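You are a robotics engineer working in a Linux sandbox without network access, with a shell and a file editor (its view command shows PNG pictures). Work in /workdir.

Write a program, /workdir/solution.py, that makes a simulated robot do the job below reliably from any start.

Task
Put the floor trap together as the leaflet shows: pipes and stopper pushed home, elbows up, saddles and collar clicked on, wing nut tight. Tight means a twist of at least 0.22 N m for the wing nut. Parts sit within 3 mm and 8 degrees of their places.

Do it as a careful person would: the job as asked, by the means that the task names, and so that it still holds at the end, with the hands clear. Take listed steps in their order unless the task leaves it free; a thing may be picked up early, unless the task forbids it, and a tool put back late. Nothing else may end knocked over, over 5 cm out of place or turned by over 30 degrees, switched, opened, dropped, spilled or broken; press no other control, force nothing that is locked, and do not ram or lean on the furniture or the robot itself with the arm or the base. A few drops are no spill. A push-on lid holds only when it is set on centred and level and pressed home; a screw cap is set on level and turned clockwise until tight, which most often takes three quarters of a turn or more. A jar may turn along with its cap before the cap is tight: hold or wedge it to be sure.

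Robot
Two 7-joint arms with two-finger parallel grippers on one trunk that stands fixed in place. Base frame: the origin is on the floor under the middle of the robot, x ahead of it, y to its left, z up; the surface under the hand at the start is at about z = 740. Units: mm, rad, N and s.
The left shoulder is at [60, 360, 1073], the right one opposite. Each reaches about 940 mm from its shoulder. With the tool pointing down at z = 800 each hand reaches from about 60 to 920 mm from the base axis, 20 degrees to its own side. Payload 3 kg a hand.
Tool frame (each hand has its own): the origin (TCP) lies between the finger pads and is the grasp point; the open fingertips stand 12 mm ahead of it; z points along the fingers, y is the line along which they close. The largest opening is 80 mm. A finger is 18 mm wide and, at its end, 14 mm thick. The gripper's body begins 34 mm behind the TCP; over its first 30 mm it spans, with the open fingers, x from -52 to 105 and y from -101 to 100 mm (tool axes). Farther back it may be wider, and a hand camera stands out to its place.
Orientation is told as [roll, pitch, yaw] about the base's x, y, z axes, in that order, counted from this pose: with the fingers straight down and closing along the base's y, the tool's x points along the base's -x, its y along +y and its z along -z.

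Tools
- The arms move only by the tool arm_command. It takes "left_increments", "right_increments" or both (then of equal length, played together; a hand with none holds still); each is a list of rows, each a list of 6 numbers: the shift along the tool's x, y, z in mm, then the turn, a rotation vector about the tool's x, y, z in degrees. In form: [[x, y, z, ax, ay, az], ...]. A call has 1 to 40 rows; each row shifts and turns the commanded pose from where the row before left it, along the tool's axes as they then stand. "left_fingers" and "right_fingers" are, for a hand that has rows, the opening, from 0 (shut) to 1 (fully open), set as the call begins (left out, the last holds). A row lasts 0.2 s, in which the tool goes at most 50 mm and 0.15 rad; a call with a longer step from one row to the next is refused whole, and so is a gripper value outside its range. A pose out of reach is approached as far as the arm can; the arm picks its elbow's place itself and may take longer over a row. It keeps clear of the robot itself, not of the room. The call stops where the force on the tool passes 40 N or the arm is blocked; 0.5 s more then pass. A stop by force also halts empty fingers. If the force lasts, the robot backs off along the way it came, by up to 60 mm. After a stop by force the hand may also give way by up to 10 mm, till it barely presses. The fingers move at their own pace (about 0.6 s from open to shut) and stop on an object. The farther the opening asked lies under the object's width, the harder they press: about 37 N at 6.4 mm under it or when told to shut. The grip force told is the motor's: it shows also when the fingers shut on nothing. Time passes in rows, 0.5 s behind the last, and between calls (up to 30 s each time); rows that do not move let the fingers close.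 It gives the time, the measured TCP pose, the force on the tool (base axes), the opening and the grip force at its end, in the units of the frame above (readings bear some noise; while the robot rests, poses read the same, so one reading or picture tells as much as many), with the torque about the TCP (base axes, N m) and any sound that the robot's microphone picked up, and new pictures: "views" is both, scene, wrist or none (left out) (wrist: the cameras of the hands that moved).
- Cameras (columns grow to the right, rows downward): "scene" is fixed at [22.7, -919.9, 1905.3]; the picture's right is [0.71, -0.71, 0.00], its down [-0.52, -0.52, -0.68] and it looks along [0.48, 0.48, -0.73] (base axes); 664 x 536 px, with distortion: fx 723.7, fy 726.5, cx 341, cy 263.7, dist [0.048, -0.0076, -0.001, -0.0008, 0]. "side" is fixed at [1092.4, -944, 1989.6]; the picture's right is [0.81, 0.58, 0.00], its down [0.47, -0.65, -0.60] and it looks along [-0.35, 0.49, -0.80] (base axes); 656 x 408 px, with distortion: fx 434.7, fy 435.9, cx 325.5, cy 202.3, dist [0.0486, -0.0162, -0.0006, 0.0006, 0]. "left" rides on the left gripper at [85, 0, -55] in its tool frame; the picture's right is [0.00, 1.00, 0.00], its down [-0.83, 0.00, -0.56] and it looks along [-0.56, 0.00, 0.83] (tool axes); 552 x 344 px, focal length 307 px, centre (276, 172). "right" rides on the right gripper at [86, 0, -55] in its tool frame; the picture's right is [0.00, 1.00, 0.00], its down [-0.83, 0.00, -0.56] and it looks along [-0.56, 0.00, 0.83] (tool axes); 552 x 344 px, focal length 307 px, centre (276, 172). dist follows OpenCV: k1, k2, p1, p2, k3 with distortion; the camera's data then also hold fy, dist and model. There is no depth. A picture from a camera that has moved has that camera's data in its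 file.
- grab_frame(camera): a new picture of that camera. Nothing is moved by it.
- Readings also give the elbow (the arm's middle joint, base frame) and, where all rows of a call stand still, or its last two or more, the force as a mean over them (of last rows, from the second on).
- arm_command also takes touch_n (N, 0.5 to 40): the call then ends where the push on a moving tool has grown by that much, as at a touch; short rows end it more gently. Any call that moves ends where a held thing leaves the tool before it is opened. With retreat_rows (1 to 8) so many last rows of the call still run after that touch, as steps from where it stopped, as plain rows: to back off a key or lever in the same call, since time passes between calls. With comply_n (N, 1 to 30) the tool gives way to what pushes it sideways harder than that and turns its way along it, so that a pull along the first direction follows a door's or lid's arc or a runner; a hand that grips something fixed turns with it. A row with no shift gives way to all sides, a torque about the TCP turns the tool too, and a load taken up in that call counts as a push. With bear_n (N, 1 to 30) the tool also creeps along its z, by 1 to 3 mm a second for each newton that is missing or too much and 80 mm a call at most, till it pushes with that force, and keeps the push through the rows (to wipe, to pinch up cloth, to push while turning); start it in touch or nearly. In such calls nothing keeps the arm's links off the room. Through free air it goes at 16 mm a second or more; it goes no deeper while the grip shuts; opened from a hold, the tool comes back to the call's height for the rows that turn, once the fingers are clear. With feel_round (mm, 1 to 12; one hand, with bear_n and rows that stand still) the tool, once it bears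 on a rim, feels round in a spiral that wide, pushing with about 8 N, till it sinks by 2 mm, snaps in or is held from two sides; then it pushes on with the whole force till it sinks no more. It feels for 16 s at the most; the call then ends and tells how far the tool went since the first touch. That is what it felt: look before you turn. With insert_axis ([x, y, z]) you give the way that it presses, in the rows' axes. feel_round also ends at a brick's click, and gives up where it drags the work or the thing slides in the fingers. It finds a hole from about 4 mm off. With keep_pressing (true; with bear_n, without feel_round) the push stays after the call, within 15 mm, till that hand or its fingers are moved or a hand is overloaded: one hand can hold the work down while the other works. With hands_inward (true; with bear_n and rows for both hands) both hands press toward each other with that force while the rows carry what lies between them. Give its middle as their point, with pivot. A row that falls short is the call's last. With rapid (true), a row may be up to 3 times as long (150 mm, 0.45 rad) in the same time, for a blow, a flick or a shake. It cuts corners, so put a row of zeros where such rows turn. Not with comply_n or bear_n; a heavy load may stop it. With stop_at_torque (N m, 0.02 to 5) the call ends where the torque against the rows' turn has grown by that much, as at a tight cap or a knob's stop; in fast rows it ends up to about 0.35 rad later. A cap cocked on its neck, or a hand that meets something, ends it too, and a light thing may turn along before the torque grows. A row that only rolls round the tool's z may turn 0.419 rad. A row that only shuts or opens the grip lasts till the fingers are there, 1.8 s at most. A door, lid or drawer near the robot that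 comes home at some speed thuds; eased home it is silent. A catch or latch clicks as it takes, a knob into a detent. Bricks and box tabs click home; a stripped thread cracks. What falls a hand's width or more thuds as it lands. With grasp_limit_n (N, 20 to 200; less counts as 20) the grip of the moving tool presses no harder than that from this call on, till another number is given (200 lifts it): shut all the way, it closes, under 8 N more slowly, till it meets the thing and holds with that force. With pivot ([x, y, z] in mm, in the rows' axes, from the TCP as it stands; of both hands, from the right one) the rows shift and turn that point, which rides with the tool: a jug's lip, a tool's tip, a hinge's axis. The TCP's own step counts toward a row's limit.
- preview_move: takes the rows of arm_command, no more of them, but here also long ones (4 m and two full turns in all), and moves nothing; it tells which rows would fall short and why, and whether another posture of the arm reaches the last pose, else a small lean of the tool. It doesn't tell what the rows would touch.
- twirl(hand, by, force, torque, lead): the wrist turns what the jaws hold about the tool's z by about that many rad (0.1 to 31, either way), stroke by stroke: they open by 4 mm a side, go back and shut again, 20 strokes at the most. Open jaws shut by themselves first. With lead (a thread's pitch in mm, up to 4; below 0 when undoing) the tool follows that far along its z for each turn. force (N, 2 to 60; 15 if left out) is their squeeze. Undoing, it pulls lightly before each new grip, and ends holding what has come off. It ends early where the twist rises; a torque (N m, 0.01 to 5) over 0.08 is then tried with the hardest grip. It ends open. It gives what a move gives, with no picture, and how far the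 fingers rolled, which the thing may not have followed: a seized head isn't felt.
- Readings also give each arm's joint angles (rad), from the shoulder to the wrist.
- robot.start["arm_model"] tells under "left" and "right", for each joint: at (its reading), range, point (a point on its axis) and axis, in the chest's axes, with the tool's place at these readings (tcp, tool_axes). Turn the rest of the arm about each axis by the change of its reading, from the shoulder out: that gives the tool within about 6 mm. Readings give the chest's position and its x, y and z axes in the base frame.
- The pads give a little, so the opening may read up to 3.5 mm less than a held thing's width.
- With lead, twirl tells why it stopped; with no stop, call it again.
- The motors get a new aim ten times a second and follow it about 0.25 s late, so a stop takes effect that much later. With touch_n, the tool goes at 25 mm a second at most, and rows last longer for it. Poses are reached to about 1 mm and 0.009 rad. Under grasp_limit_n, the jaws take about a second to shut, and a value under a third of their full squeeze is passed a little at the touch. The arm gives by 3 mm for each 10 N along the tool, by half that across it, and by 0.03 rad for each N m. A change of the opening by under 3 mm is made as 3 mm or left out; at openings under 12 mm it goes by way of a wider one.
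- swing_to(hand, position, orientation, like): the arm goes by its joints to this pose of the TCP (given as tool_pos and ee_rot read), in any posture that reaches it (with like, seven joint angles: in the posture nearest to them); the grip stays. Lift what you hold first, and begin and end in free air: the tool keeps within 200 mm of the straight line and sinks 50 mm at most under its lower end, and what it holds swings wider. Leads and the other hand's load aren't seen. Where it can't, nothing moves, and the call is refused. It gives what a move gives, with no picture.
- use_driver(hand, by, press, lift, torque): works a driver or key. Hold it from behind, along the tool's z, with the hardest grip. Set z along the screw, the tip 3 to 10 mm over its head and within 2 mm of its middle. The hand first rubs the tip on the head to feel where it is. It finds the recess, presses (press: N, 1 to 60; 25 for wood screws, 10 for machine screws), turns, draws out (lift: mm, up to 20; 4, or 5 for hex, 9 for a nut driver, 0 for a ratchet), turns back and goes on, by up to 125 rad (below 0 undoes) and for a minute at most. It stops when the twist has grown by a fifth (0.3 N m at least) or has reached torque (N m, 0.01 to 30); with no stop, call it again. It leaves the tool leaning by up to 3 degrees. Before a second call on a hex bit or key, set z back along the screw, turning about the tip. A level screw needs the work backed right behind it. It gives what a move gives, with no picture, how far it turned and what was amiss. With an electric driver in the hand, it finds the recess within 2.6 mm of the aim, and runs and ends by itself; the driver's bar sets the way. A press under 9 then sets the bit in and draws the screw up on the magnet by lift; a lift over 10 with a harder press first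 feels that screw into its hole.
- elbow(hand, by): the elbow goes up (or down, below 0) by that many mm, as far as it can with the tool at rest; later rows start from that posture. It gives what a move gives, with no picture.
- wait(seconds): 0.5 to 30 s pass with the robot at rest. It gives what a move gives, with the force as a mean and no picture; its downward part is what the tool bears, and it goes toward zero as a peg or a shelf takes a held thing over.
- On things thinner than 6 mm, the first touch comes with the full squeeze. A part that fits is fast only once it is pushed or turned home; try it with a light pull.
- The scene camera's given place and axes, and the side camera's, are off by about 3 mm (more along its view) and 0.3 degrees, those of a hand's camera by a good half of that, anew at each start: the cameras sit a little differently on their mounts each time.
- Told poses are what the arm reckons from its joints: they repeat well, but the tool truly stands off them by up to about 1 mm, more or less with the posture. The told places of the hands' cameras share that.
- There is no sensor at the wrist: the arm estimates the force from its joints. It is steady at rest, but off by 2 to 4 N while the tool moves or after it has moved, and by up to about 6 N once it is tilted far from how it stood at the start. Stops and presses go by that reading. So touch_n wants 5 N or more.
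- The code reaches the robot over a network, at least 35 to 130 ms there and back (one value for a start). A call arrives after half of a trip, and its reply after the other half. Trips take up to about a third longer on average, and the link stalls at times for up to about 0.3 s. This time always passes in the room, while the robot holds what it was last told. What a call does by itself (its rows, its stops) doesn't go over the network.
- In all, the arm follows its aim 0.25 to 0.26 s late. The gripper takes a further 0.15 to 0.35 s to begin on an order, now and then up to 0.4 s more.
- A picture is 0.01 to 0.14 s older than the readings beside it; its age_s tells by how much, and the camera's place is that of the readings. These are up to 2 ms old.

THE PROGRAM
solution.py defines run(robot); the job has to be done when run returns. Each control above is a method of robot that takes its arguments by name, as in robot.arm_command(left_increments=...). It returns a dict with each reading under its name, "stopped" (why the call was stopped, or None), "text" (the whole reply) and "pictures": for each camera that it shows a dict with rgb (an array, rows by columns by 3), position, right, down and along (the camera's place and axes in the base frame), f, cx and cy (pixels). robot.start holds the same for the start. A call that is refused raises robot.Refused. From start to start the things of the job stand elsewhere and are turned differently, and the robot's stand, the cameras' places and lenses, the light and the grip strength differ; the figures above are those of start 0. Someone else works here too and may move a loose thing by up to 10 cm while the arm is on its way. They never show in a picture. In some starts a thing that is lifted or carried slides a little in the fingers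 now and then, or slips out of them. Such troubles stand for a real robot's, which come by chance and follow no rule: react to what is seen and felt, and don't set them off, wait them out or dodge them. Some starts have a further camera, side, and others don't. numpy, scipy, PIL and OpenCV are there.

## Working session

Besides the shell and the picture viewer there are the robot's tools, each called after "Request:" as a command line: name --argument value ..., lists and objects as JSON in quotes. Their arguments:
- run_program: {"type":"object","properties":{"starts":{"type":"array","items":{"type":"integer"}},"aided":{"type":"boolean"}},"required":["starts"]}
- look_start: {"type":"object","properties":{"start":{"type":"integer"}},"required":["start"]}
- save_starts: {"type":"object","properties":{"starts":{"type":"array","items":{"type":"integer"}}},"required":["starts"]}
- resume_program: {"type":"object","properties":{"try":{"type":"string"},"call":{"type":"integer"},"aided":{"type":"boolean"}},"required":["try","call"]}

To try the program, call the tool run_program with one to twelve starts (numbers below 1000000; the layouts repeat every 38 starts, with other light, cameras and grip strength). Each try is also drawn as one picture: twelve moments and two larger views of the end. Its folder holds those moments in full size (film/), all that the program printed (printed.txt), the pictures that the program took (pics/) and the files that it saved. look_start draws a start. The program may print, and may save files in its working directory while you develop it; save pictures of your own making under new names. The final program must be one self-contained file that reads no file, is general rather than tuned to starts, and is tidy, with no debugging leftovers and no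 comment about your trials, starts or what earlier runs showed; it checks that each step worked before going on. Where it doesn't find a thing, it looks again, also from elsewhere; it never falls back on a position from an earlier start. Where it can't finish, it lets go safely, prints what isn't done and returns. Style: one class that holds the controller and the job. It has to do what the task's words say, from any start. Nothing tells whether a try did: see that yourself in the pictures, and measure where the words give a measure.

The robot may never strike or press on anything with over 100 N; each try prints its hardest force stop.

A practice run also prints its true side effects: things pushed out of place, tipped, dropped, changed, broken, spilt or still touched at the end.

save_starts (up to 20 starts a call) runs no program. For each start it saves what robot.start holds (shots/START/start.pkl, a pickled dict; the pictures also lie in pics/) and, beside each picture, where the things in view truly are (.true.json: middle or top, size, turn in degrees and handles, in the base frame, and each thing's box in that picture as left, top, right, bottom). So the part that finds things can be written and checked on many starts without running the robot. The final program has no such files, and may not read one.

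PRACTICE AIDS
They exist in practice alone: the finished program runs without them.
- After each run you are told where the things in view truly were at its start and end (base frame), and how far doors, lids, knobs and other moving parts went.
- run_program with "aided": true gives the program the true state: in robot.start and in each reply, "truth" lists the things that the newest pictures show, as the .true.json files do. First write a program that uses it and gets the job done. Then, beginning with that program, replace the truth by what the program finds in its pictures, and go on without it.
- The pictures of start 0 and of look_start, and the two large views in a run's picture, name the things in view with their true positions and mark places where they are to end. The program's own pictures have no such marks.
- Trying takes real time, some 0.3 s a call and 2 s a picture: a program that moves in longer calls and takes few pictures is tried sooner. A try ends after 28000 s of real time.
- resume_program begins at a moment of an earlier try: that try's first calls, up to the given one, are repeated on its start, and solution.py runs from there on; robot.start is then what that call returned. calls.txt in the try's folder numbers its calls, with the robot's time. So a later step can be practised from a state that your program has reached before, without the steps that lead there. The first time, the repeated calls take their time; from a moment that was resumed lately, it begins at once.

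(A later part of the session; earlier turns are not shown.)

```bash
cd /workdir && sed -n 1,420p tmp/final.py
```

```text
from contextlib import suppress
from itertools import product
from types import SimpleNamespace as Record

import cv2
import numpy as np
from scipy.spatial.transform import Rotation

# ---------------------------------------------------------------- poses (4 x 4, mm and degrees)

X, Y, Z = np.eye(3)


def shift(x=0.0, y=0.0, z=0.0):
    pose = np.eye(4)
    pose[:3, 3] = x, y, z
    return pose


def turn(axis, degrees):
    pose = np.eye(4)
    pose[:3, :3] = cv2.Rodrigues(np.radians(degrees) * np.asarray(axis, float))[0]
    return pose


def turns(axis, step):
    return np.array([turn(axis, degrees) for degrees in range(0, 360, step)])


def nudge(six):
    """The pose of a shift followed by a rotation vector."""
    return shift(*six[:3]) @ turn(six[3:], 1.0)


def inverse(pose):
    back = np.eye(4)
    back[:3, :3] = pose[:3, :3].T
    back[:3, 3] = -pose[:3, :3].T @ pose[:3, 3]
    return back


def difference(a, b):
    """The shift and rotation vector, in the axes of a, that lead from a to b."""
    step = inverse(a) @ b
    return np.r_[step[:3, 3], Rotation.from_matrix(step[:3, :3]).as_rotvec(degrees=True)]


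def least_turned(poses, other):
    """The one of these poses that is turned least against another."""
    return poses[np.sum(poses[:, :3, :3] * other[:3, :3], (1, 2)).argmax()]


def apply(pose, points):
    return points @ pose[:3, :3].T + pose[:3, 3]


def norm(v):
    return np.sqrt(np.sum(np.square(v), axis=-1))


def unit(v):
    return v / np.maximum(norm(v), 1e-9)[..., None]


def angle(a, b):
    return np.degrees(np.arccos(np.clip(unit(a) @ unit(b), -1, 1)))


def heading(v):
    return np.degrees(np.arctan2(v[1], v[0]))


def lattice(*axes):
    return np.stack(np.meshgrid(*axes, indexing="ij"), -1).reshape(-1, len(axes))


# ---------------------------------------------------------------- solids, extruded along their own z

def tube(inner, outer, low, high, at=np.eye(4)):
    return Record(at=at, back=inverse(at), low=low, high=high, inner=inner, outer=outer, corners=None)


def prism(corners, low, high, at=np.eye(4)):
    """A convex prism; the corners run counter-clockwise."""
    corners = np.array(corners, float)
    sides = unit(np.roll(corners, -1, 0) - corners)
    normals = np.c_[sides[:, 1], -sides[:, 0]]
    return Record(at=at, back=inverse(at), low=low, high=high, corners=corners,
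                  normals=normals, offsets=np.sum(normals * corners, 1))


def box(x0, x1, y0, y1, low, high, at=np.eye(4)):
    return prism([(x0, y0), (x1, y0), (x1, y1), (x0, y1)], low, high, at)


def placed(solids, pose):
    return [Record(**{**vars(s), "at": pose @ s.at, "back": s.back @ inverse(pose)}) for s in solids]


def distance(solids, points):
    """The distance of each point from the nearest solid, negative inside; never too large."""
    nearest = np.full(len(points), np.inf)
    for s in solids:
        p = apply(s.back, points)
        along = np.maximum(s.low - p[:, 2], p[:, 2] - s.high)
        if s.corners is None:
            radius = np.hypot(p[:, 0], p[:, 1])
            across = np.maximum(radius - s.outer, s.inner - radius) if s.inner else radius - s.outer
        else:
            across = (p[:, :2] @ s.normals.T - s.offsets).max(1)
        outside = np.hypot(np.maximum(along, 0), np.maximum(across, 0))
        nearest = np.minimum(nearest, outside + np.minimum(np.maximum(along, across), 0))
    return nearest


def inset(slab, pose, points):
    """How far within the rim of a level prism at this pose the points lie, seen from above."""
    return (slab.offsets - apply(inverse(pose), points)[..., :2] @ slab.normals.T).min(-1)


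def first_hit(solids, eye, rays, shrink=0.0):
    """How many ray lengths from the eye each ray first meets a solid."""
    nearest = np.full(len(rays), np.inf)
    for s in solids:
        o, d = apply(s.back, eye), rays @ s.at[:3, :3] + 1e-9
        ends = (s.low + shrink - o[2]) / d[:, 2], (s.high - shrink - o[2]) / d[:, 2]
        enter, leave = np.maximum(np.minimum(*ends), 0), np.maximum(*ends)
        if s.corners is None:
            a, b, c = d[:, 0] ** 2 + d[:, 1] ** 2, d[:, :2] @ o[:2], o[:2] @ o[:2]
            half = np.sqrt(np.maximum(b * b - a * (c - (s.outer - shrink) ** 2), 0))
            enter, leave = np.maximum(enter, (-b - half) / a), np.minimum(leave, (-b + half) / a)
            if s.inner:
                half = np.sqrt(np.maximum(b * b - a * (c - (s.inner + shrink) ** 2), 0))
                enter = np.where(np.abs(enter * a + b) < half, (-b + half) / a, enter)
        else:
            rate = d[:, :2] @ s.normals.T + 1e-12
            cross = (s.offsets - shrink - s.normals @ o[:2]) / rate
            enter = np.maximum(enter, np.where(rate < 0, cross, 0).max(1))
            leave = np.minimum(leave, np.where(rate > 0, cross, np.inf).min(1))
        nearest = np.where(enter < leave, np.minimum(nearest, enter), nearest)
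    return nearest


def outline(solids, eye, spacing):
    """Points and tangents along the edges and the limbs that the solids show to an eye."""
    points, tangents = [], []
    for s in solids:
        lines, own, ways = [], [], []
        if s.corners is None:
            for radius in filter(None, (s.inner, s.outer)):
                a = np.linspace(0, 2 * np.pi, max(8, int(2 * np.pi * radius / spacing)), endpoint=False)
                for z in (s.low, s.high):
                    own.append(np.c_[radius * np.cos(a), radius * np.sin(a), 0 * a + z])
                    ways.append(np.c_[-np.sin(a), np.cos(a), 0 * a])
            o = apply(s.back, eye)
            a = np.arctan2(o[1], o[0]) + np.array([1, -1]) * np.arccos(min(1, s.outer / (norm(o[:2]) + 1e-9)))
            posts = s.outer * np.c_[np.cos(a), np.sin(a)]
        else:
            posts = s.corners
            lines = [((*a, z), (*b, z)) for a, b in zip(posts, np.roll(posts, -1, 0)) for z in (s.low, s.high)]
        for a, b in np.array(lines + [((*p, s.low), (*p, s.high)) for p in posts]):
            count = int(norm(b - a) / spacing + 0.3)
            own.append(a + np.outer((np.arange(count) + 0.5) / max(count, 1), b - a))
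            ways.append(np.tile(unit(b - a), (count, 1)))
        points.append(apply(s.at, np.vstack(own)))
        tangents.append(np.vstack(ways) @ s.at[:3, :3].T)
    return np.vstack(points), np.vstack(tangents)


# ---------------------------------------------------------------- the arm and the hand

DOWN = np.diag([-1.0, 1.0, -1.0, 1.0])  # the tool with its fingers straight down
PAD = 4.0  # the middle of the pads lies this far ahead of the TCP
CAMERA = shift(85, 0, -55) @ turn(Y, -34.2) @ turn(Z, 90)  # the hand's camera in the tool's frame, as designed


def arm_chain(start, hand):
    model, chest = start["arm_model"][hand], np.eye(4)
    chest[:3, :3], chest[:3, 3] = np.transpose(start["chest axes"]), start["chest position"]
    tool = shift(*model["tcp"])
    tool[:3, :3] = Rotation.from_matrix(np.transpose(model["tool_axes"])).as_matrix()
    return Record(at=np.array(model["at"]), limits=np.array(model["range"]), tool=chest @ tool,
                  points=apply(chest, np.array(model["point"])), axes=unit(np.array(model["axis"])) @ chest[:3, :3].T)


def forward(chain, joints):
    """For rows of joint angles: the tool's poses, and a point on each joint's axis and that axis."""
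    count = len(joints)
    vectors = (joints - chain.at)[:, :, None] * chain.axes
    turns = Rotation.from_rotvec(vectors.reshape(-1, 3)).as_matrix().reshape(count, 7, 3, 3)
    steps = np.tile(np.eye(4), (count, 7, 1, 1))
    steps[..., :3, :3], steps[..., :3, 3] = turns, chain.points - np.einsum("nkij,kj->nki", turns, chain.points)
    for k in range(1, 7):
        steps[:, k] = steps[:, k - 1] @ steps[:, k]
    points = np.einsum("nkij,kj->nki", steps[..., :3, :3], chain.points) + steps[..., :3, 3]
    return steps[:, 6] @ chain.tool, points, np.einsum("nkij,kj->nki", steps[..., :3, :3], chain.axes)


def postures(chain, tools):
    """Joint angles, with the elbow up, for each of the tool's poses, and whether they reach it with room to spare."""
    tools = np.asarray(tools)
    joints = np.tile([0.0, 0.5, 0.0, 1.7, 0.0, 0.9, 0.0], (len(tools), 1))
    away = tools[:, :3, 3] - 150 * tools[:, :3, 2] - chain.points[0]
    joints[:, 0] = np.arctan2(away[:, 1], away[:, 0]) * np.sign(chain.axes[0, 2])
    straighten = np.array([0, 0, 1.0, 0, 0.3, 0, 0])
    for step in range(16):
        now, points, axes = forward(chain, joints)
        twist = Rotation.from_matrix(tools[:, :3, :3] @ now[:, :3, :3].transpose(0, 2, 1))
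        if step == 0:
            quaternion = twist.as_quat()
            joints[:, 6] = 2 * np.arctan2(np.sum(quaternion[:, :3] * axes[:, 6], 1), quaternion[:, 3])
            continue
        error = np.c_[(tools[:, :3, 3] - now[:, :3, 3]) / 300, twist.as_rotvec()]
        jacobian = np.concatenate([np.cross(axes, now[:, None, :3, 3] - points) / 300, axes], 2)
        pull = straighten * 0.02 * 0.6 ** step
        damping = pull + (0.02 * 0.6 ** step + 0.1 * norm(error) ** 2)[:, None]
        normal = jacobian @ jacobian.transpose(0, 2, 1) + damping[:, None] * np.eye(7)
        joints += np.linalg.solve(normal, jacobian @ error[..., None] - (pull * joints)[..., None])[..., 0]
        joints[:, 3] = np.maximum(joints[:, 3], 0.53)
    middle = chain.limits[6].mean()
    joints[:, 6] = (joints[:, 6] - middle + np.pi) % (2 * np.pi) - np.pi + middle
    spare = np.minimum(joints - chain.limits[:, 0], chain.limits[:, 1] - joints).min(1)
    return joints, (norm(error) < 3e-3) & (spare > 0.1) & (joints[:, 3] > 0.58)


# ---------------------------------------------------------------- the things of the job

TABLE, BOARD = 740.0, 12.0  # the table's height, and the thickness of the trap's board
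LYING = turn(Y, 90)  # puts a solid's z along x
ACROSS = np.array([[0, 0, 1, 0], [1, 0, 0, 0], [0, 1, 0, 0], [0, 0, 0, 1.0]])  # a profile in y and z
BENCH = box(-198, 470, -598, 598, -60, -BOARD)  # the bench top, in the frame of the trap that is screwed onto it
INLETS, BLANK = (-72, 72, -144), 144  # where the sockets point


def trap_solids():
    """The origin lies on the board, under the rod; the outlet's socket points along x."""
    solids = [box(-164.5, 104.5, -194.4, 194.4, -BOARD, 0), tube(51.6, 55, 0, 105), tube(0, 4, 0, 169.8),
              tube(27.3, 29, 50, 85, shift(z=62) @ LYING)]
    solids += [tube(22.3, 24, 50, 81, turn(Z, a) @ shift(z=25) @ LYING) for a in (*INLETS, BLANK)]
    for foot in (turn(Z, a) @ shift(103, y) for a in INLETS for y in (31, -31)):
        solids += [tube(0, 8, 0, 3, foot), tube(0, 3.2, 3, 21, foot)]
    return solids


def saddle_solids():
    a = np.radians(np.linspace(0, 180, 9))
    arch = [prism([(r * np.cos(k), 22 + r * np.sin(k)) for r, k in ((21.2, u), (26.5, u), (26.5, v), (21.2, v))],
                  -7, 7, ACROSS) for u, v in zip(a, a[1:])]
    return arch + [box(-6.8, 6.8, -13.8, 13.8, 45, 57.6)] + [tube(5, 7.8, 0, 24, shift(y=y)) for y in (31, -31)]


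def octagon(radius):
    a = np.radians(22.5 + 45 * np.arange(8))
    return radius / np.cos(np.pi / 8) * np.c_[np.cos(a), np.sin(a)]


def finger_solids(width):
    """Both fingers, in the tool's frame."""
    near = width / 2
    tip = [(near, -8), (near + 14, -8), (near + 13, 12), (near, 12)]
    root = [(near + 4, -34), (near + 25, -34), (near + 24, -22), (near + 14, -8), (near + 2, -8)]
    return [prism(profile, -half, half, turn(Z, a) @ ACROSS)
            for a in (0, 180) for profile, half in ((tip, 9), (root, 10.5))]


def rest(height, pitch=0.0, roll=0.0):
    return shift(z=height) @ turn(Y, pitch) @ turn(X, roll)


def pinch(frame, width, cost=0.0, gap=6.0):
    """A place where the pads can take a part: at the frame's origin, closing along its y."""
    return Record(frame=frame, width=width, cost=cost, opening=min(80.0, width + 2 * gap))


def kind(solids, colour, rests, pinches=(), count=1, yaws=range(0, 360, 15), twins=turns(Z, 360), holder=(),
         slides=False):
    """A kind of thing. It rests on a surface in one of these ways, of which the first is in its holder, if it has one;
    these yaws make it look different there, and the twins are the turns that leave it alike. One that slides is light
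    enough for the shutting fingers to draw it into line."""
    return Record(solids=solids, colour=colour, rests=np.array(rests), lies=np.array(rests[bool(holder):]),
                  pinches=pinches, count=count, yaws=np.array(yaws), twins=twins, holder=list(holder), slides=slides,
                  points=outline(solids, 1000 * Z, 6)[0], grips=None, own_costs={})


WING = [(7, 3.2), (17.2, 5.5), (21.7, 17.9), (14.2, 21.1), (7, 11.4)]
KINDS = {
    "trap": kind(trap_solids(), "brown", [rest(BOARD)], yaws=range(0, 360, 10)),
    "leaflet": kind([box(0, 3, -210, 210, 0, 297)], "pale", [rest(1, 26.8)], yaws=range(-60, 61, 5),
                    holder=[box(-8, 8, -228, 228, 0, 303, rest(1, 26.8))]),
    "lid": kind(
        [tube(4.4, 50, 0, 7), tube(4.4, 58, 7, 11), tube(4.4, 16, 11, 25)], "pale", [rest(0)],
        [pinch(turn(Z, a) @ shift(z=z), 32, (z - 21) / 5, 9) for a in range(0, 180, 30) for z in (21, 23.5)],
        yaws=[0], twins=turns(Z, 10)),
    "branch": kind(
        [tube(16.8, 20, -97.5, -31.5, LYING), tube(0, 23.5, -31.5, 0, LYING), tube(21.7, 23.5, -10, 52),
         tube(0, 15, -19, -10), box(-17, 17, -17, 17, -25, -19.3)], "pale", [rest(25, -3.3)],
        [pinch(shift(z=z) @ turn(Z, a), 47, (z - 19) / 12 + abs(a) / 30)
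         for z in (19, 31, 43) for a in (0, 30, -30, 90)] + [pinch(shift(-52), 40, 1.0)]
        + [pinch(shift(x) @ turn(X, 90), 40, -x / 25) for x in (-52, -70, -88)],
        count=3, yaws=range(0, 360, 10)),
    "outlet": kind(
        [tube(21.8, 25, -50, 26, LYING), tube(25.1, 28.5, 26, 50, LYING)], "pale", [rest(31.3, -1.7), rest(27.3, -2.6)],
        [pinch(shift(x) @ turn(X, roll), width, cost, gap)
         for x, width, cost in ((-34, 50, 1), (-18, 50, 0.4), (-2, 50, 0), (12, 50, 0.2), (38, 57, 0.6))
         for roll, gap in ((0, 6), (0, 15), (15, 11), (-15, 11))],
        twins=turns(X, 5), holder=[box(-48, 32, -33, 33, 0, 14)]),
    "stopper": kind(
        [tube(0, 20, -21.5, -3.4, LYING), prism(octagon(22.7), -3.4, 21.5, LYING)], "pale", [rest(22.7)],
        [pinch(shift(x, 0, z), 45.4, (x - 10) / 15 + z / 10) for x in (10, 13.5, 17) for z in (0, 6)]
        + [pinch(shift(z=z) @ turn(Z, 90), 43, 1.0) for z in (3, 15)] + [pinch(shift(4), 45.4, 3)], twins=turns(X, 45)),
    "collar": kind(
        [tube(55.4, 58.8, 0, 8), tube(51.6, 58.8, 8, 38)], "grey", [rest(0)],
        [pinch(turn(Z, a) @ shift(0, 54, z), 9.6, (z - 31) / 10) for a in range(0, 360, 20) for z in (31, 35)],
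        yaws=[0], twins=turns(Z, 10)),
    "baffle": kind(
        [box(-2, 2, -42, 42, 0, 69.5), box(-2, 2, -16, 16, 69.5, 86)], "blue", [rest(4.2, 2.1), rest(2, 90)],
        [pinch(shift(z=80.5), 32), pinch(shift(z=82.5), 32, 0.5)] + [pinch(shift(x, 0, 81), 32, 4) for x in (8.6, -8.6)]
        + [pinch(shift(x, y, 34.7) @ turn(X, 90), 69.5, 4) for x in (7.6, -7.6) for y in (31, -31)],
        twins=turns(Z, 180), holder=[box(-18, 18, -50, 50, 0, 21)]),
    "bung": kind(
        [tube(0, 17, 0, 3), tube(0, 19.8, 2.6, 14), tube(0, 23.5, 14, 17), box(-14.7, 14.7, -5.8, 5.8, 17, 32.6)],
        "red", [rest(0)],
        [pinch(shift(z=z) @ turn(Z, a), width, (z - 27) / 10 + a / 200)
         for z in (27, 30.5) for a, width in ((0, 12), (90, 30))]
        + [pinch(shift(z=15.5) @ turn(Z, a), 47, 1.5) for a in range(0, 180, 15)],
        count=3, yaws=range(0, 180, 15), twins=turns(Z, 180), slides=True),
    "saddle": kind(
        saddle_solids(), "black", [rest(8.3, 91), rest(0)],
        [pinch(shift(x, 0, z), 28, abs(x) / 10 + (z - 53) / 10) for x in (0, 5, -5) for z in (53, 56)]
        + [pinch(shift(-5, y, 8), 15.6, 1) for y in (31, -31)] + [pinch(shift(-5, 0, 49.5) @ turn(X, 90), 17, 1)]
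        + [pinch(shift(-5, 0, 22) @ turn(X, a) @ shift(y=23), 7.5, 1.5) for a in (32, 148)],
        count=3, twins=turns(Z, 180), slides=True),
    "nut": kind(
        [tube(4.15, 9, 0, 12)] + [prism(WING, -2, 2, turn(Z, a) @ turn(X, 90)) for a in (0, 180)], "brass", [rest(0)],
        [pinch(shift(z=z), 18, (z - 11) / 3 + (8 - gap) / 4, gap) for z in (11, 13.5) for gap in (8, 4)]
        + [pinch(shift(0, y, z) @ turn(Z, 90), 43, 3 + abs(y)) for y, z in ((0, 17), (4.8, 14), (-4.8, 14))]
        + [pinch(turn(Z, a + flip) @ shift(0.6, 0, 17), 43, 6) for a in (70, 80, 100, 110) for flip in (0, 180)],
        yaws=range(0, 180, 15), twins=turns(Z, 180), slides=True),
}


def middle_of(kind, pose):
    return apply(pose, (kind.points.min(0) + kind.points.max(0)) / 2)


def off_rest(kind, poses):
    """By how many degrees a part in each of these poses is tilted against its nearest way of resting."""
    return np.degrees(np.arccos(np.clip(poses[..., 2, :3] @ kind.rests[:, 2, :3].T, -1, 1))).min(-1)


def lie(kind, up):
    """The pose in which a part stands over the origin with this direction of its own upwards."""
    pose = turn(unit(np.cross(up, Z) + 1e-6 * X), angle(up, Z))
    return shift(*-middle_of(kind, pose)[:2], -apply(pose, kind.points)[:, 2].min()) @ pose


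def tumbles(kind):
    """Poses that stand for all the ways in which a fallen part may lie."""
    ups = list(kind.rests[:, 2, :3])
    for up in unit(np.array(sorted(lattice(*[range(-3, 4)] * 3), key=norm)[1:])):
        if angle(np.vstack(np.array(ups) @ kind.twins[:, :3, :3]), up).min() > 18:
            ups.append(up)
    return [lie(kind, up) for up in ups]


def goal(name, seats, way, depth, force, anvil, spread=0, snaps=False, lean=50, span=80, drop=0):
    """Where a part goes: the poses that count as its place, each with a cost, and the last stretch of its way there.
    It takes a push of up to this force; fingertips, this far spread, can press on it at the anvil. The grip that brings
    it may lean and span so much. By the drop it sinks further once it is let go or, having no anvil, screwed down."""
    poses, costs = zip(*seats)
    return Record(kind=KINDS[name], name=name, seats=np.array(poses), costs=list(costs), way=way, depth=depth,
                  force=force, anvil=anvil, spread=spread, snaps=snaps, lean=lean, span=span, drop=drop,
                  threaded=anvil is None, refits=0)


def upright(name, place, step, depth, force, anvil, **more):
    return goal(name, [(place @ yaw, 0) for yaw in turns(Z, step)], -Z, depth, force, anvil, **more)


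def socket(name, bearing, radius, height, depth, back, rolls=(0,), **more):
    place = turn(Z, bearing) @ shift(radius, 0, height)
    seats = [(place @ turn(X, roll), abs(roll) / 60) for roll in rolls]
    return goal(name, seats, -place[:3, 0], depth, 34, back * X, snaps=True, **more)


def leaflet_steps():
    """The goals in the leaflet's order, in the trap's frame."""
    return [
        upright("baffle", shift(24, 0, 56), 180, 49, 0, 86 * Z, lean=70, drop=21),
        socket("outlet", 0, 109, 62, 26, 50, range(-40, 41, 10), spread=42),
        socket("stopper", BLANK, 80.5, 25, 22, 21.5, (0, 15, -15)),
        *(socket("branch", a, 156.5, 25.6, 22, 23.5, lean=12) for a in INLETS),
        *(upright("saddle", turn(Z, a) @ shift(103, 0, 3), 180, 20, 34, 57.6 * Z, snaps=True) for a in INLETS),
        *(upright("bung", turn(Z, a) @ shift(156.5, 0, 63) @ turn(Z, 90 - a), 180, 14, 24, 32.6 * Z) for a in INLETS),
        upright("collar", shift(z=97), 20, 8, 6, (13, 0, 38), spread=80, snaps=True),
        upright("lid", shift(z=128), 30, 42, 12, 25 * Z, spread=16),
        upright("nut", shift(z=161), 30, 9, 6, None, lean=1, span=20, drop=8),
    ]


# ---------------------------------------------------------------- fitting models to the edges in pictures

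def make_view(picture, tool, camera, width):
    rgb = cv2.GaussianBlur(np.asarray(picture["rgb"], np.float32), (0, 0), 0.7) + 12
    return Record(tool=tool, pose=tool @ camera, f=picture["f"], centre=np.array([picture["cx"], picture["cy"]]) - 0.5,
                  size=np.array(rgb.shape[1::-1]), rgb=rgb, likeness={}, fingers=placed(finger_solids(width), tool),
                  slopes=[cv2.Sobel(rgb, -1, dx, 1 - dx, scale=0.125) for dx in (1, 0)])


def project(view, points):
    """Pixels and depths of points, and which of them lie within the picture."""
    seen = (points - view.pose[:3, 3]) @ view.pose[:3, :3]
    depth = np.maximum(seen[..., 2], 1.0)
    pixels = view.centre + view.f * seen[..., :2] / depth[..., None]
    return pixels, depth, (depth > 20) & np.all((pixels > 2) & (pixels < view.size - 3), axis=-1)


def sample(image, pixels):
    pixels = pixels.astype(np.float32)
    return cv2.remap(image, pixels[..., 0], pixels[..., 1], cv2.INTER_LINEAR, borderMode=cv2.BORDER_REPLICATE)
```

```bash
cd /workdir && sed -n 421,800p tmp/final.py
```

```text
def visible_edges(view, solids, others):
    """The model's edge points that a view shows: each with its pixel, its outward normal there, and a weight."""
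    eye = view.pose[:3, 3]
    away = np.median([norm(s.at[:3, 3] - eye) for s in solids])
    points, tangents = outline(solids, eye, np.clip(4 * away / view.f, 1.2, 5))
    inside = project(view, points)[2]
    points, tangents = points[inside], tangents[inside]
    rays = points - eye
    sides, length = unit(np.cross(rays, tangents)), norm(rays)
    one, other = (first_hit(solids, eye, rays + k * sides) for k in (0.7, -0.7))
    sides[other > one] *= -1
    beyond = np.maximum(one, other) * length - length
    free = (first_hit(others, eye, rays, -1.0) * length > length - 4) & (first_hit(view.fingers, eye, rays, -1.5) > 1)
    creased = np.abs(one + other - 2) * length > 0.45
    keep = free & creased & (beyond > -1.5) & (norm(np.cross(unit(rays), tangents)) > 0.25)
    points, tangents, sides = points[keep], tangents[keep], sides[keep]
    pixels, depth, _ = project(view, points)
    normals = unit(project(view, points + 0.1 * tangents)[0] - pixels)[:, ::-1] * [1, -1]
    gain = 10 * np.sum((project(view, points + 0.1 * sides)[0] - pixels) * normals, 1, keepdims=True)
    _, patch, crowd = np.unique(pixels // 3 @ (1, 1000), return_inverse=True, return_counts=True)
    rim = beyond[keep] > 5
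    return Record(points=points, pixels=pixels, normals=normals * np.sign(gain), rates=sides * np.abs(gain), rim=rim,
                  weights=np.where(rim, 1.0, 0.35) / crowd[patch], slack=np.hypot(0.6, 0.25 * view.f / depth))


def edge_peaks(view, edges, steps):
    """Across each edge point, at these offsets in pixels: how clear an edge peaks there, and exactly where."""
    at = edges.pixels[:, None] + edges.normals[:, None] * steps[:, None]
    dx, dy = (sample(slope, at) for slope in view.slopes)
    nx, ny = edges.normals.T[:, :, None, None]
    across, along = norm(dx * nx + dy * ny), norm(dy * nx - dx * ny)
    before, after = np.roll(across, 1, 1), np.roll(across, -1, 1)
    strength = (across - 1.5 * along) / sample(view.rgb, at).mean(2) - 0.008
    strength = np.maximum(strength, 0) * (across >= before) * (across > after)
    strength[:, [0, -1]] = 0
    offset = 0.5 * (after - before) / np.maximum(2 * across - before - after, 1e-6)
    return strength / (strength + 0.03), steps + np.clip(offset, -0.5, 0.5) * (steps[1] - steps[0])


def best_offsets(clarity, rates, weights, prior, generator):
    """The motion, in standard deviations, that brings most edge points onto peaks: by annealed random search."""
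    count, middle = rates.shape[1], clarity.shape[1] // 2
    mean, spread = np.zeros(count), np.eye(count) * 1.2
    rows = np.arange(len(rates))[:, None] * clarity.shape[1]
    for stage in range(6):
        tolerance = max(1.0, 0.22 * np.median(norm(rates @ spread))) / 0.7
        blurred = clarity.astype(np.float32)
        for _ in range(3):
            wider = cv2.GaussianBlur(clarity.astype(np.float32), (0, 1), tolerance, borderType=cv2.BORDER_CONSTANT)
            blurred = np.minimum(wider * tolerance * 2.5, cv2.dilate(blurred, np.ones((1, 2 * int(tolerance) + 1))))
        tries = mean + generator.standard_normal((900 if stage == 0 else 300, count)) @ spread.T
        tries[0], tries[1] = mean, 0
        columns = np.clip(rates @ tries.T / 0.7 + middle + 0.5, 0, 2 * middle).astype(int)
        scores = weights @ blurred.ravel()[rows + columns] / weights.sum() - prior * np.sum(tries ** 2, 1)
        best = tries[np.argsort(-scores)[:20]]
        mean = best[0]
        spread = np.linalg.cholesky((best - mean).T @ (best - mean) / 20 + 0.05 * spread @ spread.T)
    return mean


def fit(solids, pose, frame, leeway, views, others=(), rounds=3):
    """Moves a model, by about so many mm and degrees in a frame's axes, till its edges lie on those in the views."""
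    leeway = np.array(leeway, float)
    free, total, generator = leeway > 0, np.zeros(6), np.random.default_rng(0)
    result = Record(pose=pose, quality=0.0, seen=0.0, moved=total, information=np.zeros((6, 6)))
    for stage in range(rounds):
        model = placed(solids, result.pose)
        sights = [(view, visible_edges(view, model, others)) for view in views]
        sights = [(view, edges) for view, edges in sights if len(edges.points) > 3]
        if not sights:
            result.quality = 0.0
            break
        points, push, weights, slack = (np.concatenate([getattr(edges, name) for _, edges in sights])
                                        for name in ("points", "rates", "weights", "slack"))
        twist = np.radians(np.cross(points - frame[:3, 3] - frame[:3, :3] @ total[:3], push))
        full = np.c_[push @ frame[:3, :3], twist @ frame[:3, :3]]
        rates, scale = (full * leeway)[:, free], (1.0, 0.25, 0.0)[min(stage, 2)]
        reach = int(np.clip(3.5 * scale * norm(rates).max(), 7, 90))
        steps = 0.7 * np.arange(-reach, reach + 1)
        clarity, places = map(np.vstack, zip(*(edge_peaks(view, edges, steps) for view, edges in sights)))
        step = np.zeros(free.sum())
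        if scale:
            few = slice(None, None, 1 + len(rates) // 350)
            step = scale * best_offsets(clarity[few], scale * rates[few], weights[few], 0.004 * scale ** 2, generator)
        for width in (1.6, 1.3, 1.0, 1.0):
            gaps = places - (rates @ step)[:, None]
            support = clarity * np.exp(-0.5 * (gaps / (width * slack[:, None])) ** 2)
            pick = np.arange(len(gaps)), support.argmax(1)
            trust = weights * support[pick] / slack ** 2 * min(0.3, 60 / len(rates))
            normal = (rates.T * trust) @ rates + np.eye(len(step))
            step += np.linalg.solve(normal, rates.T @ (trust * gaps[pick]) - step - total[free] / leeway[free])
        total[free] += step * leeway[free]
        result = Record(pose=frame @ nudge(total) @ inverse(frame) @ pose, moved=total, seen=weights.sum(),
                        quality=weights @ support[pick] / weights.sum(), information=(full.T * trust) @ full)
    return result


def calibrate(views, trap):
    """From one hand's views of the trap: where its camera truly sits on the tool, and where the trap stands."""
    mount, doubt = np.zeros(6), np.array([3, 3, 3, 0.2, 0.2, 0.2, 9, 9, 0.5, 0.02, 0.02, 3])
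    for leeway in ([4, 4, 4, 0.4, 0.4, 1.0], [1.5, 1.5, 1.5, 0.4, 0.4, 0.5]):
        frame = trap @ shift(z=40)
        normal = np.diag(doubt ** -2.0)
        pull = -normal @ np.r_[mount, 0, 0, trap[2, 3] - TABLE - BOARD, 0, 0, 0]
        for view in views:
            view.pose = view.tool @ CAMERA @ nudge(mount)
            found = fit(KINDS["trap"].solids, trap, frame, leeway, [view])
            if found.quality > 0.25 and found.seen > 300:
                camera = inverse(frame) @ view.pose
                effects = [difference(np.eye(4), camera @ nudge(e) @ inverse(camera)) for e in np.eye(6) / 100]
                rates = np.c_[-100 * np.transpose(effects), np.eye(6)]
                noise = np.linalg.inv(found.information + 0.01 * np.eye(6)) + np.diag([0.25] * 3 + [0.05] * 3) ** 2
                normal += rates.T @ np.linalg.solve(noise, rates)
                pull += rates.T @ np.linalg.solve(noise, found.moved)
        step = np.linalg.solve(normal, pull)
        mount, trap = mount + step[:6], trap @ shift(*step[6:9]) @ turn(Z, step[11])
    return CAMERA @ nudge(mount), trap


# ---------------------------------------------------------------- finding things by their colours

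CELL, LAYER, CORNER, CELLS = 4.0, 6.0, np.array([380.0, -780.0]), (190, 390)  # the grid over the table
SPOTS = lattice(*(a + CELL * np.arange(n) for a, n in zip(CORNER, CELLS)), [TABLE]).reshape(*CELLS, 3)
STENCIL = 83  # up to this height a thing's shape is matched against the colours
ANY = (-9, 9)
COLOURS = {  # against the table's wood: the ranges of greyness, redness, brightness and gloom
    "pale": ((0.19, 0.55), (-1, 0.0), (-0.9, 9), ANY),
    "grey": ((0.15, 0.55), (-1, 0.0), (-9, 0.45), ANY),
    "black": ((-9, 0.55), (-1, 0.05), (-9, 0.3), (0.25, 9)),
    "blue": ((0.47, 9), (-1, 0.0), ANY, ANY),
    "red": (ANY, (0.25, 9), ANY, ANY),
    "brass": ((-9, -0.2), (-1, 0.3), ANY, ANY),
    "brown": ((-0.04, 0.17), (0.022, 0.2), (-9, 0.2), ANY),
}


def tones(rgb):
    red, green, blue = np.moveaxis(np.log(rgb), -1, 0)
    brightness = (red + green + blue) / 3
    return np.stack([blue - red, red - green, brightness, blue - red - brightness / 5], -1)


def wood_tones(views):
    """The tones of the table, which fills most of these views."""
    grid = lattice(np.arange(500, 950, 8.0), np.arange(-600, 600, 8.0), [TABLE])
    pixels = [(view, *project(view, grid)) for view in views]
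    found = np.vstack([tones(sample(view.rgb, at[inside][None])[0]) for view, at, _, inside in pixels if inside.any()])
    return np.median(found[found[:, 0] < np.percentile(found[:, 0], 55)], 0)


def likeness(view, colour):
    """For each pixel, from 0 to 1, how much it looks like the colour."""
    if colour not in view.likeness:
        low, high = np.transpose(COLOURS[colour])
        tone = tones(view.rgb) - view.wood
        inside = np.minimum(tone - low, high - tone) / [0.1, 0.05, 0.4, 0.1]
        view.likeness[colour] = np.clip(0.5 + inside.min(-1), 0, 1).astype(np.float32)
    return view.likeness[colour]


def uncovered(view, solids):
    """A picture that is 0 where the fingers or these solids show, and 1 elsewhere."""
    mask = np.ones(view.rgb.shape[:2], np.float32)
    for solid in (*view.fingers, *solids):
        pixels, depth, inside = project(view, outline([solid], view.pose[:3, 3], 8)[0])
        if inside.any():
            hull = cv2.convexHull(pixels[depth > 20].round().astype(np.int32))
            cv2.fillConvexPoly(mask, hull, 0)
    return cv2.erode(mask, np.ones((3, 3)))


def colour_volume(views, colour, known, layers):
    """For the cells of each layer over the table: how well the views that see them agree on the colour there."""
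    sums = np.zeros((layers, *CELLS, 2), np.float32)
    for view in views:
        free = uncovered(view, known)
        image = np.dstack([likeness(view, colour) * free, free])
        lens = np.array([[view.f, 0, view.centre[0]], [0, view.f, view.centre[1]], [0, 0, 1]]) @ inverse(view.pose)[:3]
        for k in range(layers):
            plane = lens @ [[0, CELL, CORNER[0]], [CELL, 0, CORNER[1]], [0, 0, TABLE + (k + 0.5) * LAYER], [0, 0, 1]]
            depth = plane[2, 0] * np.arange(CELLS[1]) + plane[2, 1] * np.arange(CELLS[0])[:, None] + plane[2, 2]
            layer = cv2.warpPerspective(image, plane, CELLS[::-1], flags=cv2.INTER_LINEAR | cv2.WARP_INVERSE_MAP)
            nearness = np.where(depth > 20, (300 / np.maximum(depth, 200)) ** 2, 0)
            sums[k] += layer * nearness.astype(np.float32)[..., None]
    return (sums[..., 0] / (sums[..., 1] + 0.25)) ** 2


def stencil(solids, count=140):
    """Points inside a resting model, its pipes filled, and points just around it."""
    solids = [tube(0, s.outer, s.low, s.high, s.at) if s.corners is None and s.inner < 30 else s for s in solids]
    edges = outline(solids, 1000 * Z, 10)[0]
    low, high = edges.min(0) - [14, 14, 0], np.minimum(edges.max(0) + [14, 14, 0], [999, 999, STENCIL])
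    points = np.random.default_rng(0).uniform(np.maximum(low, [-999, -999, 0]), high, (20000, 3))
    gaps = distance(solids, points)
    return points[gaps < 0.5][:count], points[(gaps > 5) & (gaps < 13)][:count]


def guesses(kind, resting, yaws, volume, floor, allowed, count):
    """The poses, on a floor this high over the table, at which the kind's shape best fills its colour's volume."""
    inside, around = stencil(placed(kind.solids, resting))
    points = np.vstack([inside, around])
    weights = np.r_[np.full(len(inside), 1 / len(inside)), np.full(len(around), -0.7 / len(around))].astype(np.float32)
    rows, columns = np.nonzero(allowed)
    a, b, c, d = rows.min(), rows.max() + 1, columns.min(), columns.max() + 1
    padded, scores = np.pad(volume, ((0, 0), (70, 70), (70, 70))), []
    for yaw in yaws:
        cells = (apply(shift(z=floor) @ turn(Z, yaw), points) / [CELL, CELL, LAYER] + [70.5, 70.5, 0]).astype(int)
        scores.append(sum(w * padded[k, a + i:b + i, c + j:d + j] for w, (i, j, k) in zip(weights, cells)))
    scores, found = np.array(scores) * allowed[a:b, c:d], []
    for _ in range(count):
        k, i, j = np.unravel_index(scores.argmax(), scores.shape)
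        if scores[k, i, j] > 0.01:
            found.append((scores[k, i, j], shift(*SPOTS[a + i, c + j] + floor * Z) @ turn(Z, yaws[k]) @ resting))
        scores[np.arange(k - 2, k + 3) % len(yaws), max(i - 4, 0):i + 5, max(j - 4, 0):j + 5] = 0
    return found


def contrast(solids, colour, views, others):
    """How much more of the colour the views show just inside the model's outline than just outside it."""
    gains = [np.zeros(1)]
    for view in views:
        edges = visible_edges(view, solids, others)
        if (rim := edges.rim).any():
            steps = edges.normals[rim, None] * edges.slack[rim, None, None] * np.array([-2.6, 2.6])[:, None]
            gains.append(sample(likeness(view, colour), edges.pixels[rim, None] + steps) @ [1, -1])
    return np.concatenate(gains).mean()


def best_views(views, point, others, count):
    """The views that show a point nearest and unhidden."""
    def rank(view):
        eye, (pixel, depth, inside) = view.pose[:3, 3], project(view, point)
        hidden = first_hit([*view.fingers, *others], eye, (point - eye)[None])[0] < 0.9
        return depth * (1 + (np.abs(pixel - view.centre) / view.centre).max() ** 4) + 1e3 * hidden + 1e4 * (not inside)

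    return sorted(views, key=rank)[:count]


def settle(kind, pose, views, others, leeway, rounds=3, tilting=False):
    """Fits a thing that rests on a level surface, or one that may also tilt and rise, and rates the fit."""
    middle = middle_of(kind, pose)
    spin = 140 * leeway / max(50.0, norm(np.ptp(kind.points, axis=0)))
    turning = tilting or len(kind.yaws) > 1
    leeway = [leeway, leeway, 0.5 * leeway * tilting, spin * tilting, spin * tilting, spin * turning]
    ends = [middle] if kind.pinches else [middle + side * kind.points[:, 1].max() * pose[:3, 1] for side in (-0.9, 0.9)]
    ends = np.minimum(ends, (np.inf, np.inf, TABLE + 50))
    views = [view for end in ends for view in best_views(views, end, others, 4)]
    found = fit(kind.solids, pose, shift(*middle), leeway, views, others, rounds)
    found.score = found.quality + 0.5 * contrast(placed(kind.solids, found.pose), kind.colour, views, others)
    return found


def refine(kind, pose, views, others, tilting=False):
    """The best of the fits that start from a pose, with the thing turned about and, if it is large, moved sideways."""
    middle, leeway = shift(*middle_of(kind, pose)), 3 if kind.pinches else 6
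    yaws = kind.yaws[kind.yaws % (45 if kind.pinches else 180) == 0]
    tries = [middle @ turn(Z, yaw) @ inverse(middle) @ pose for yaw in yaws]
    if tilting:
        tries += [pose @ turn(axis, by) for axis in (X, Y, Z) for by in (20, -20, 45, -45, 90, -90, 180)]
    if not kind.pinches:
        tries = [pose @ shift(y=y) for pose in tries for y in range(-120, 121, 24)]
    best = max((settle(kind, pose, views, others, leeway, 2, tilting) for pose in tries), key=lambda found: found.score)
    return settle(kind, best.pose, views, others, 1.5, 3, tilting)


def overlap(kind, pose, solids):
    """The share of a model's outline that lies within these solids."""
    return np.mean(distance(solids, apply(pose, kind.points)) < -1.5)


def search(kind, views, known, masked, floors, count=1, fallen=False, hints=()):
    """The best rated places, apart from each other, where things of a kind rest or, if fallen, lie anyhow.
    The floors tell, for each height over the table, the cells at which a thing may stand at that height.
    Colour that shows on the masked solids is passed over; the hints are poses to try in any case."""
    volume = colour_volume(views, kind.colour, masked, int((max(floors) + STENCIL) / LAYER) + 1)
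    lies, yaws, each = (tumbles(kind), range(0, 360, 15), 2) if fallen else (kind.rests, kind.yaws, 3 + 4 * count)
    tries = [guess for resting in lies for floor, allowed in floors.items() if allowed.any()
             for guess in guesses(kind, resting, yaws, volume, floor, allowed, each)]
    tries = [pose for _, pose in sorted(tries, key=lambda guess: -guess[0])[:6 + 6 * count + 48 * fallen]] + list(hints)
    leeway, fits = 4 if kind.pinches else 15, []
    for _ in range(2):
        fits += [settle(kind, pose, views, known, leeway, 2, fallen) for pose in tries]
        fits.sort(key=lambda found: -found.score)
        tries = [found.pose for found in fits[:1 + 2 * count + 9 * fallen]]
    places, taken = [], list(known)
    for found in fits:
        apart = all(norm(middle_of(kind, found.pose) - middle_of(kind, other.pose)) > 36 for other in places)
        if len(places) < count and apart and overlap(kind, found.pose, taken) < 0.03:
            places.append(refine(kind, found.pose, views, known, fallen))
            taken += placed(kind.solids, places[-1].pose)
    for view in views:
        view.likeness.clear()
    return places


# ---------------------------------------------------------------- room for the hand

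FINE, ORIGIN, EXTENT = 2.0, np.array([350.0, -780.0]), (400, 780)  # the grid of the height maps
WIDENINGS = np.r_[2, 4:77:6]  # how far each height map spreads what stands on the table
HEADROOM = np.array([1, 3, 8, 12, 18])  # the margins over the first of them


def relief(solids):
    """Height maps of the table with these solids on it, one for each widening."""
    heights = np.full(EXTENT, TABLE, np.float32)
    for solid in solids:
        eye = solid.at[:3, 3] + 1e5 * Z
        rim = (outline([solid], eye, 10)[0][:, :2] - ORIGIN) / FINE
        (a, c), (b, d) = np.clip([rim.min(0) - 2, rim.max(0) + 4], 0, EXTENT).astype(int)
        rays = lattice(ORIGIN[0] + FINE * np.arange(a, b), ORIGIN[1] + FINE * np.arange(c, d), [TABLE]) - eye
        tops = eye[2] + rays[:, 2] * first_hit([solid], eye, rays, -0.5) - 0.5
        heights[a:b, c:d] = np.maximum(heights[a:b, c:d], tops.reshape(b - a, d - c))
    maps = [heights]
    for step in np.diff(WIDENINGS, prepend=0) / FINE:
        disc = np.hypot(*np.ogrid[-step:step + 1, -step:step + 1]) < step + 0.3
        maps.append(cv2.dilate(maps[-1], disc.astype(np.uint8)))
    return np.stack(maps[1:])


def cells_under(points):
    cells = np.clip((points[..., :2] - ORIGIN) / FINE + 0.5, 0, np.subtract(EXTENT, 1))
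    return np.moveaxis(cells.astype(np.int32), -1, 0)


def headroom(ground, points, margins):
    return points[..., 2] - ground[(margins, *cells_under(points))] - HEADROOM[margins]


def crowding(ground, points, margins):
    """A cost for each row of points: endless where one is within its margin, and growing with those within the next."""
    near = np.sum(headroom(ground, points, margins + 1) < 0, -1)
    return np.where(headroom(ground, points, margins).min(-1) < 0, np.inf, np.log1p(near) / 3)


def crust(low, high, spacing=12):
    """Points all over the faces of a box."""
    points = lattice(*(np.linspace(a, b, 2 + int((b - a) / spacing)) for a, b in zip(low, high)))
    return points[np.any(np.isclose(points, low) | np.isclose(points, high), 1)]


def body_points():
    """The gripper's body, the box on its back, the camera and its stalk."""
    body = crust((-17, -101, -100), (17, 101, -34))
    body[:, 0] *= np.interp(body[:, 2], (-100, -34), (1.8, 1))
    return np.vstack([body, crust((-52, -18, -80), (-30, 18, -44)), crust((72, -13, -82), (108, 13, -47)),
                      np.linspace((25, 0, -88), (75, 0, -64), 5)])


BODY, FINGERS = body_points(), outline(finger_solids(2), -1000 * Z, 6)[0]


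def finger_points(width):
    return FINGERS + np.multiply.outer(np.asarray(width) / 2 - 1, np.sign(FINGERS) * Y)


def hand_points(tools, *widths):
    """Points on the hand, with its fingers at each of these widths, and the margin that each needs."""
    points = np.concatenate([np.broadcast_to(BODY, (len(tools), *BODY.shape)), *map(finger_points, widths)], 1)
    margins = 1 * (np.arange(points.shape[1]) < len(BODY))
    return points @ tools[:, :3, :3].transpose(0, 2, 1) + tools[:, None, :3, 3], margins


def arm_balls(chain, joints):
    """The middles and radii of balls that fill the last link, the wrist and the forearm."""
    tools, points, axes = forward(chain, joints)
    elbow, wrist, inward = points[:, 3], points[:, 5], -axes[:, 5] * np.sign(chain.points[0, 1])
    middles = [tools[:, :3] @ (0, y, z, 1) for y, z in ((-62, -128), (0, -135), (0, -165), (0, -200), (0, -245))]
    middles += [wrist + inward * out + (elbow - wrist) * back for out, back in
                ((-10, 0), (30, 0), (70, 0), (70, 0.1), (62, 0.2), (50, 0.3), (32, 0.42), (10, 0.55))]
    return np.stack(middles, 1), np.array([26] + [45] * 4 + [56] * 8)


def arm_room(ground, middles, radii):
    """How far the nearest of each row of balls is from what stands on the table."""
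    above = np.maximum(middles[..., 2] - ground[(slice(None), *cells_under(middles))], 0)
    return (np.hypot(above, np.r_[0, WIDENINGS[:-1]][:, None, None]).min(0) - radii).min(-1)
```

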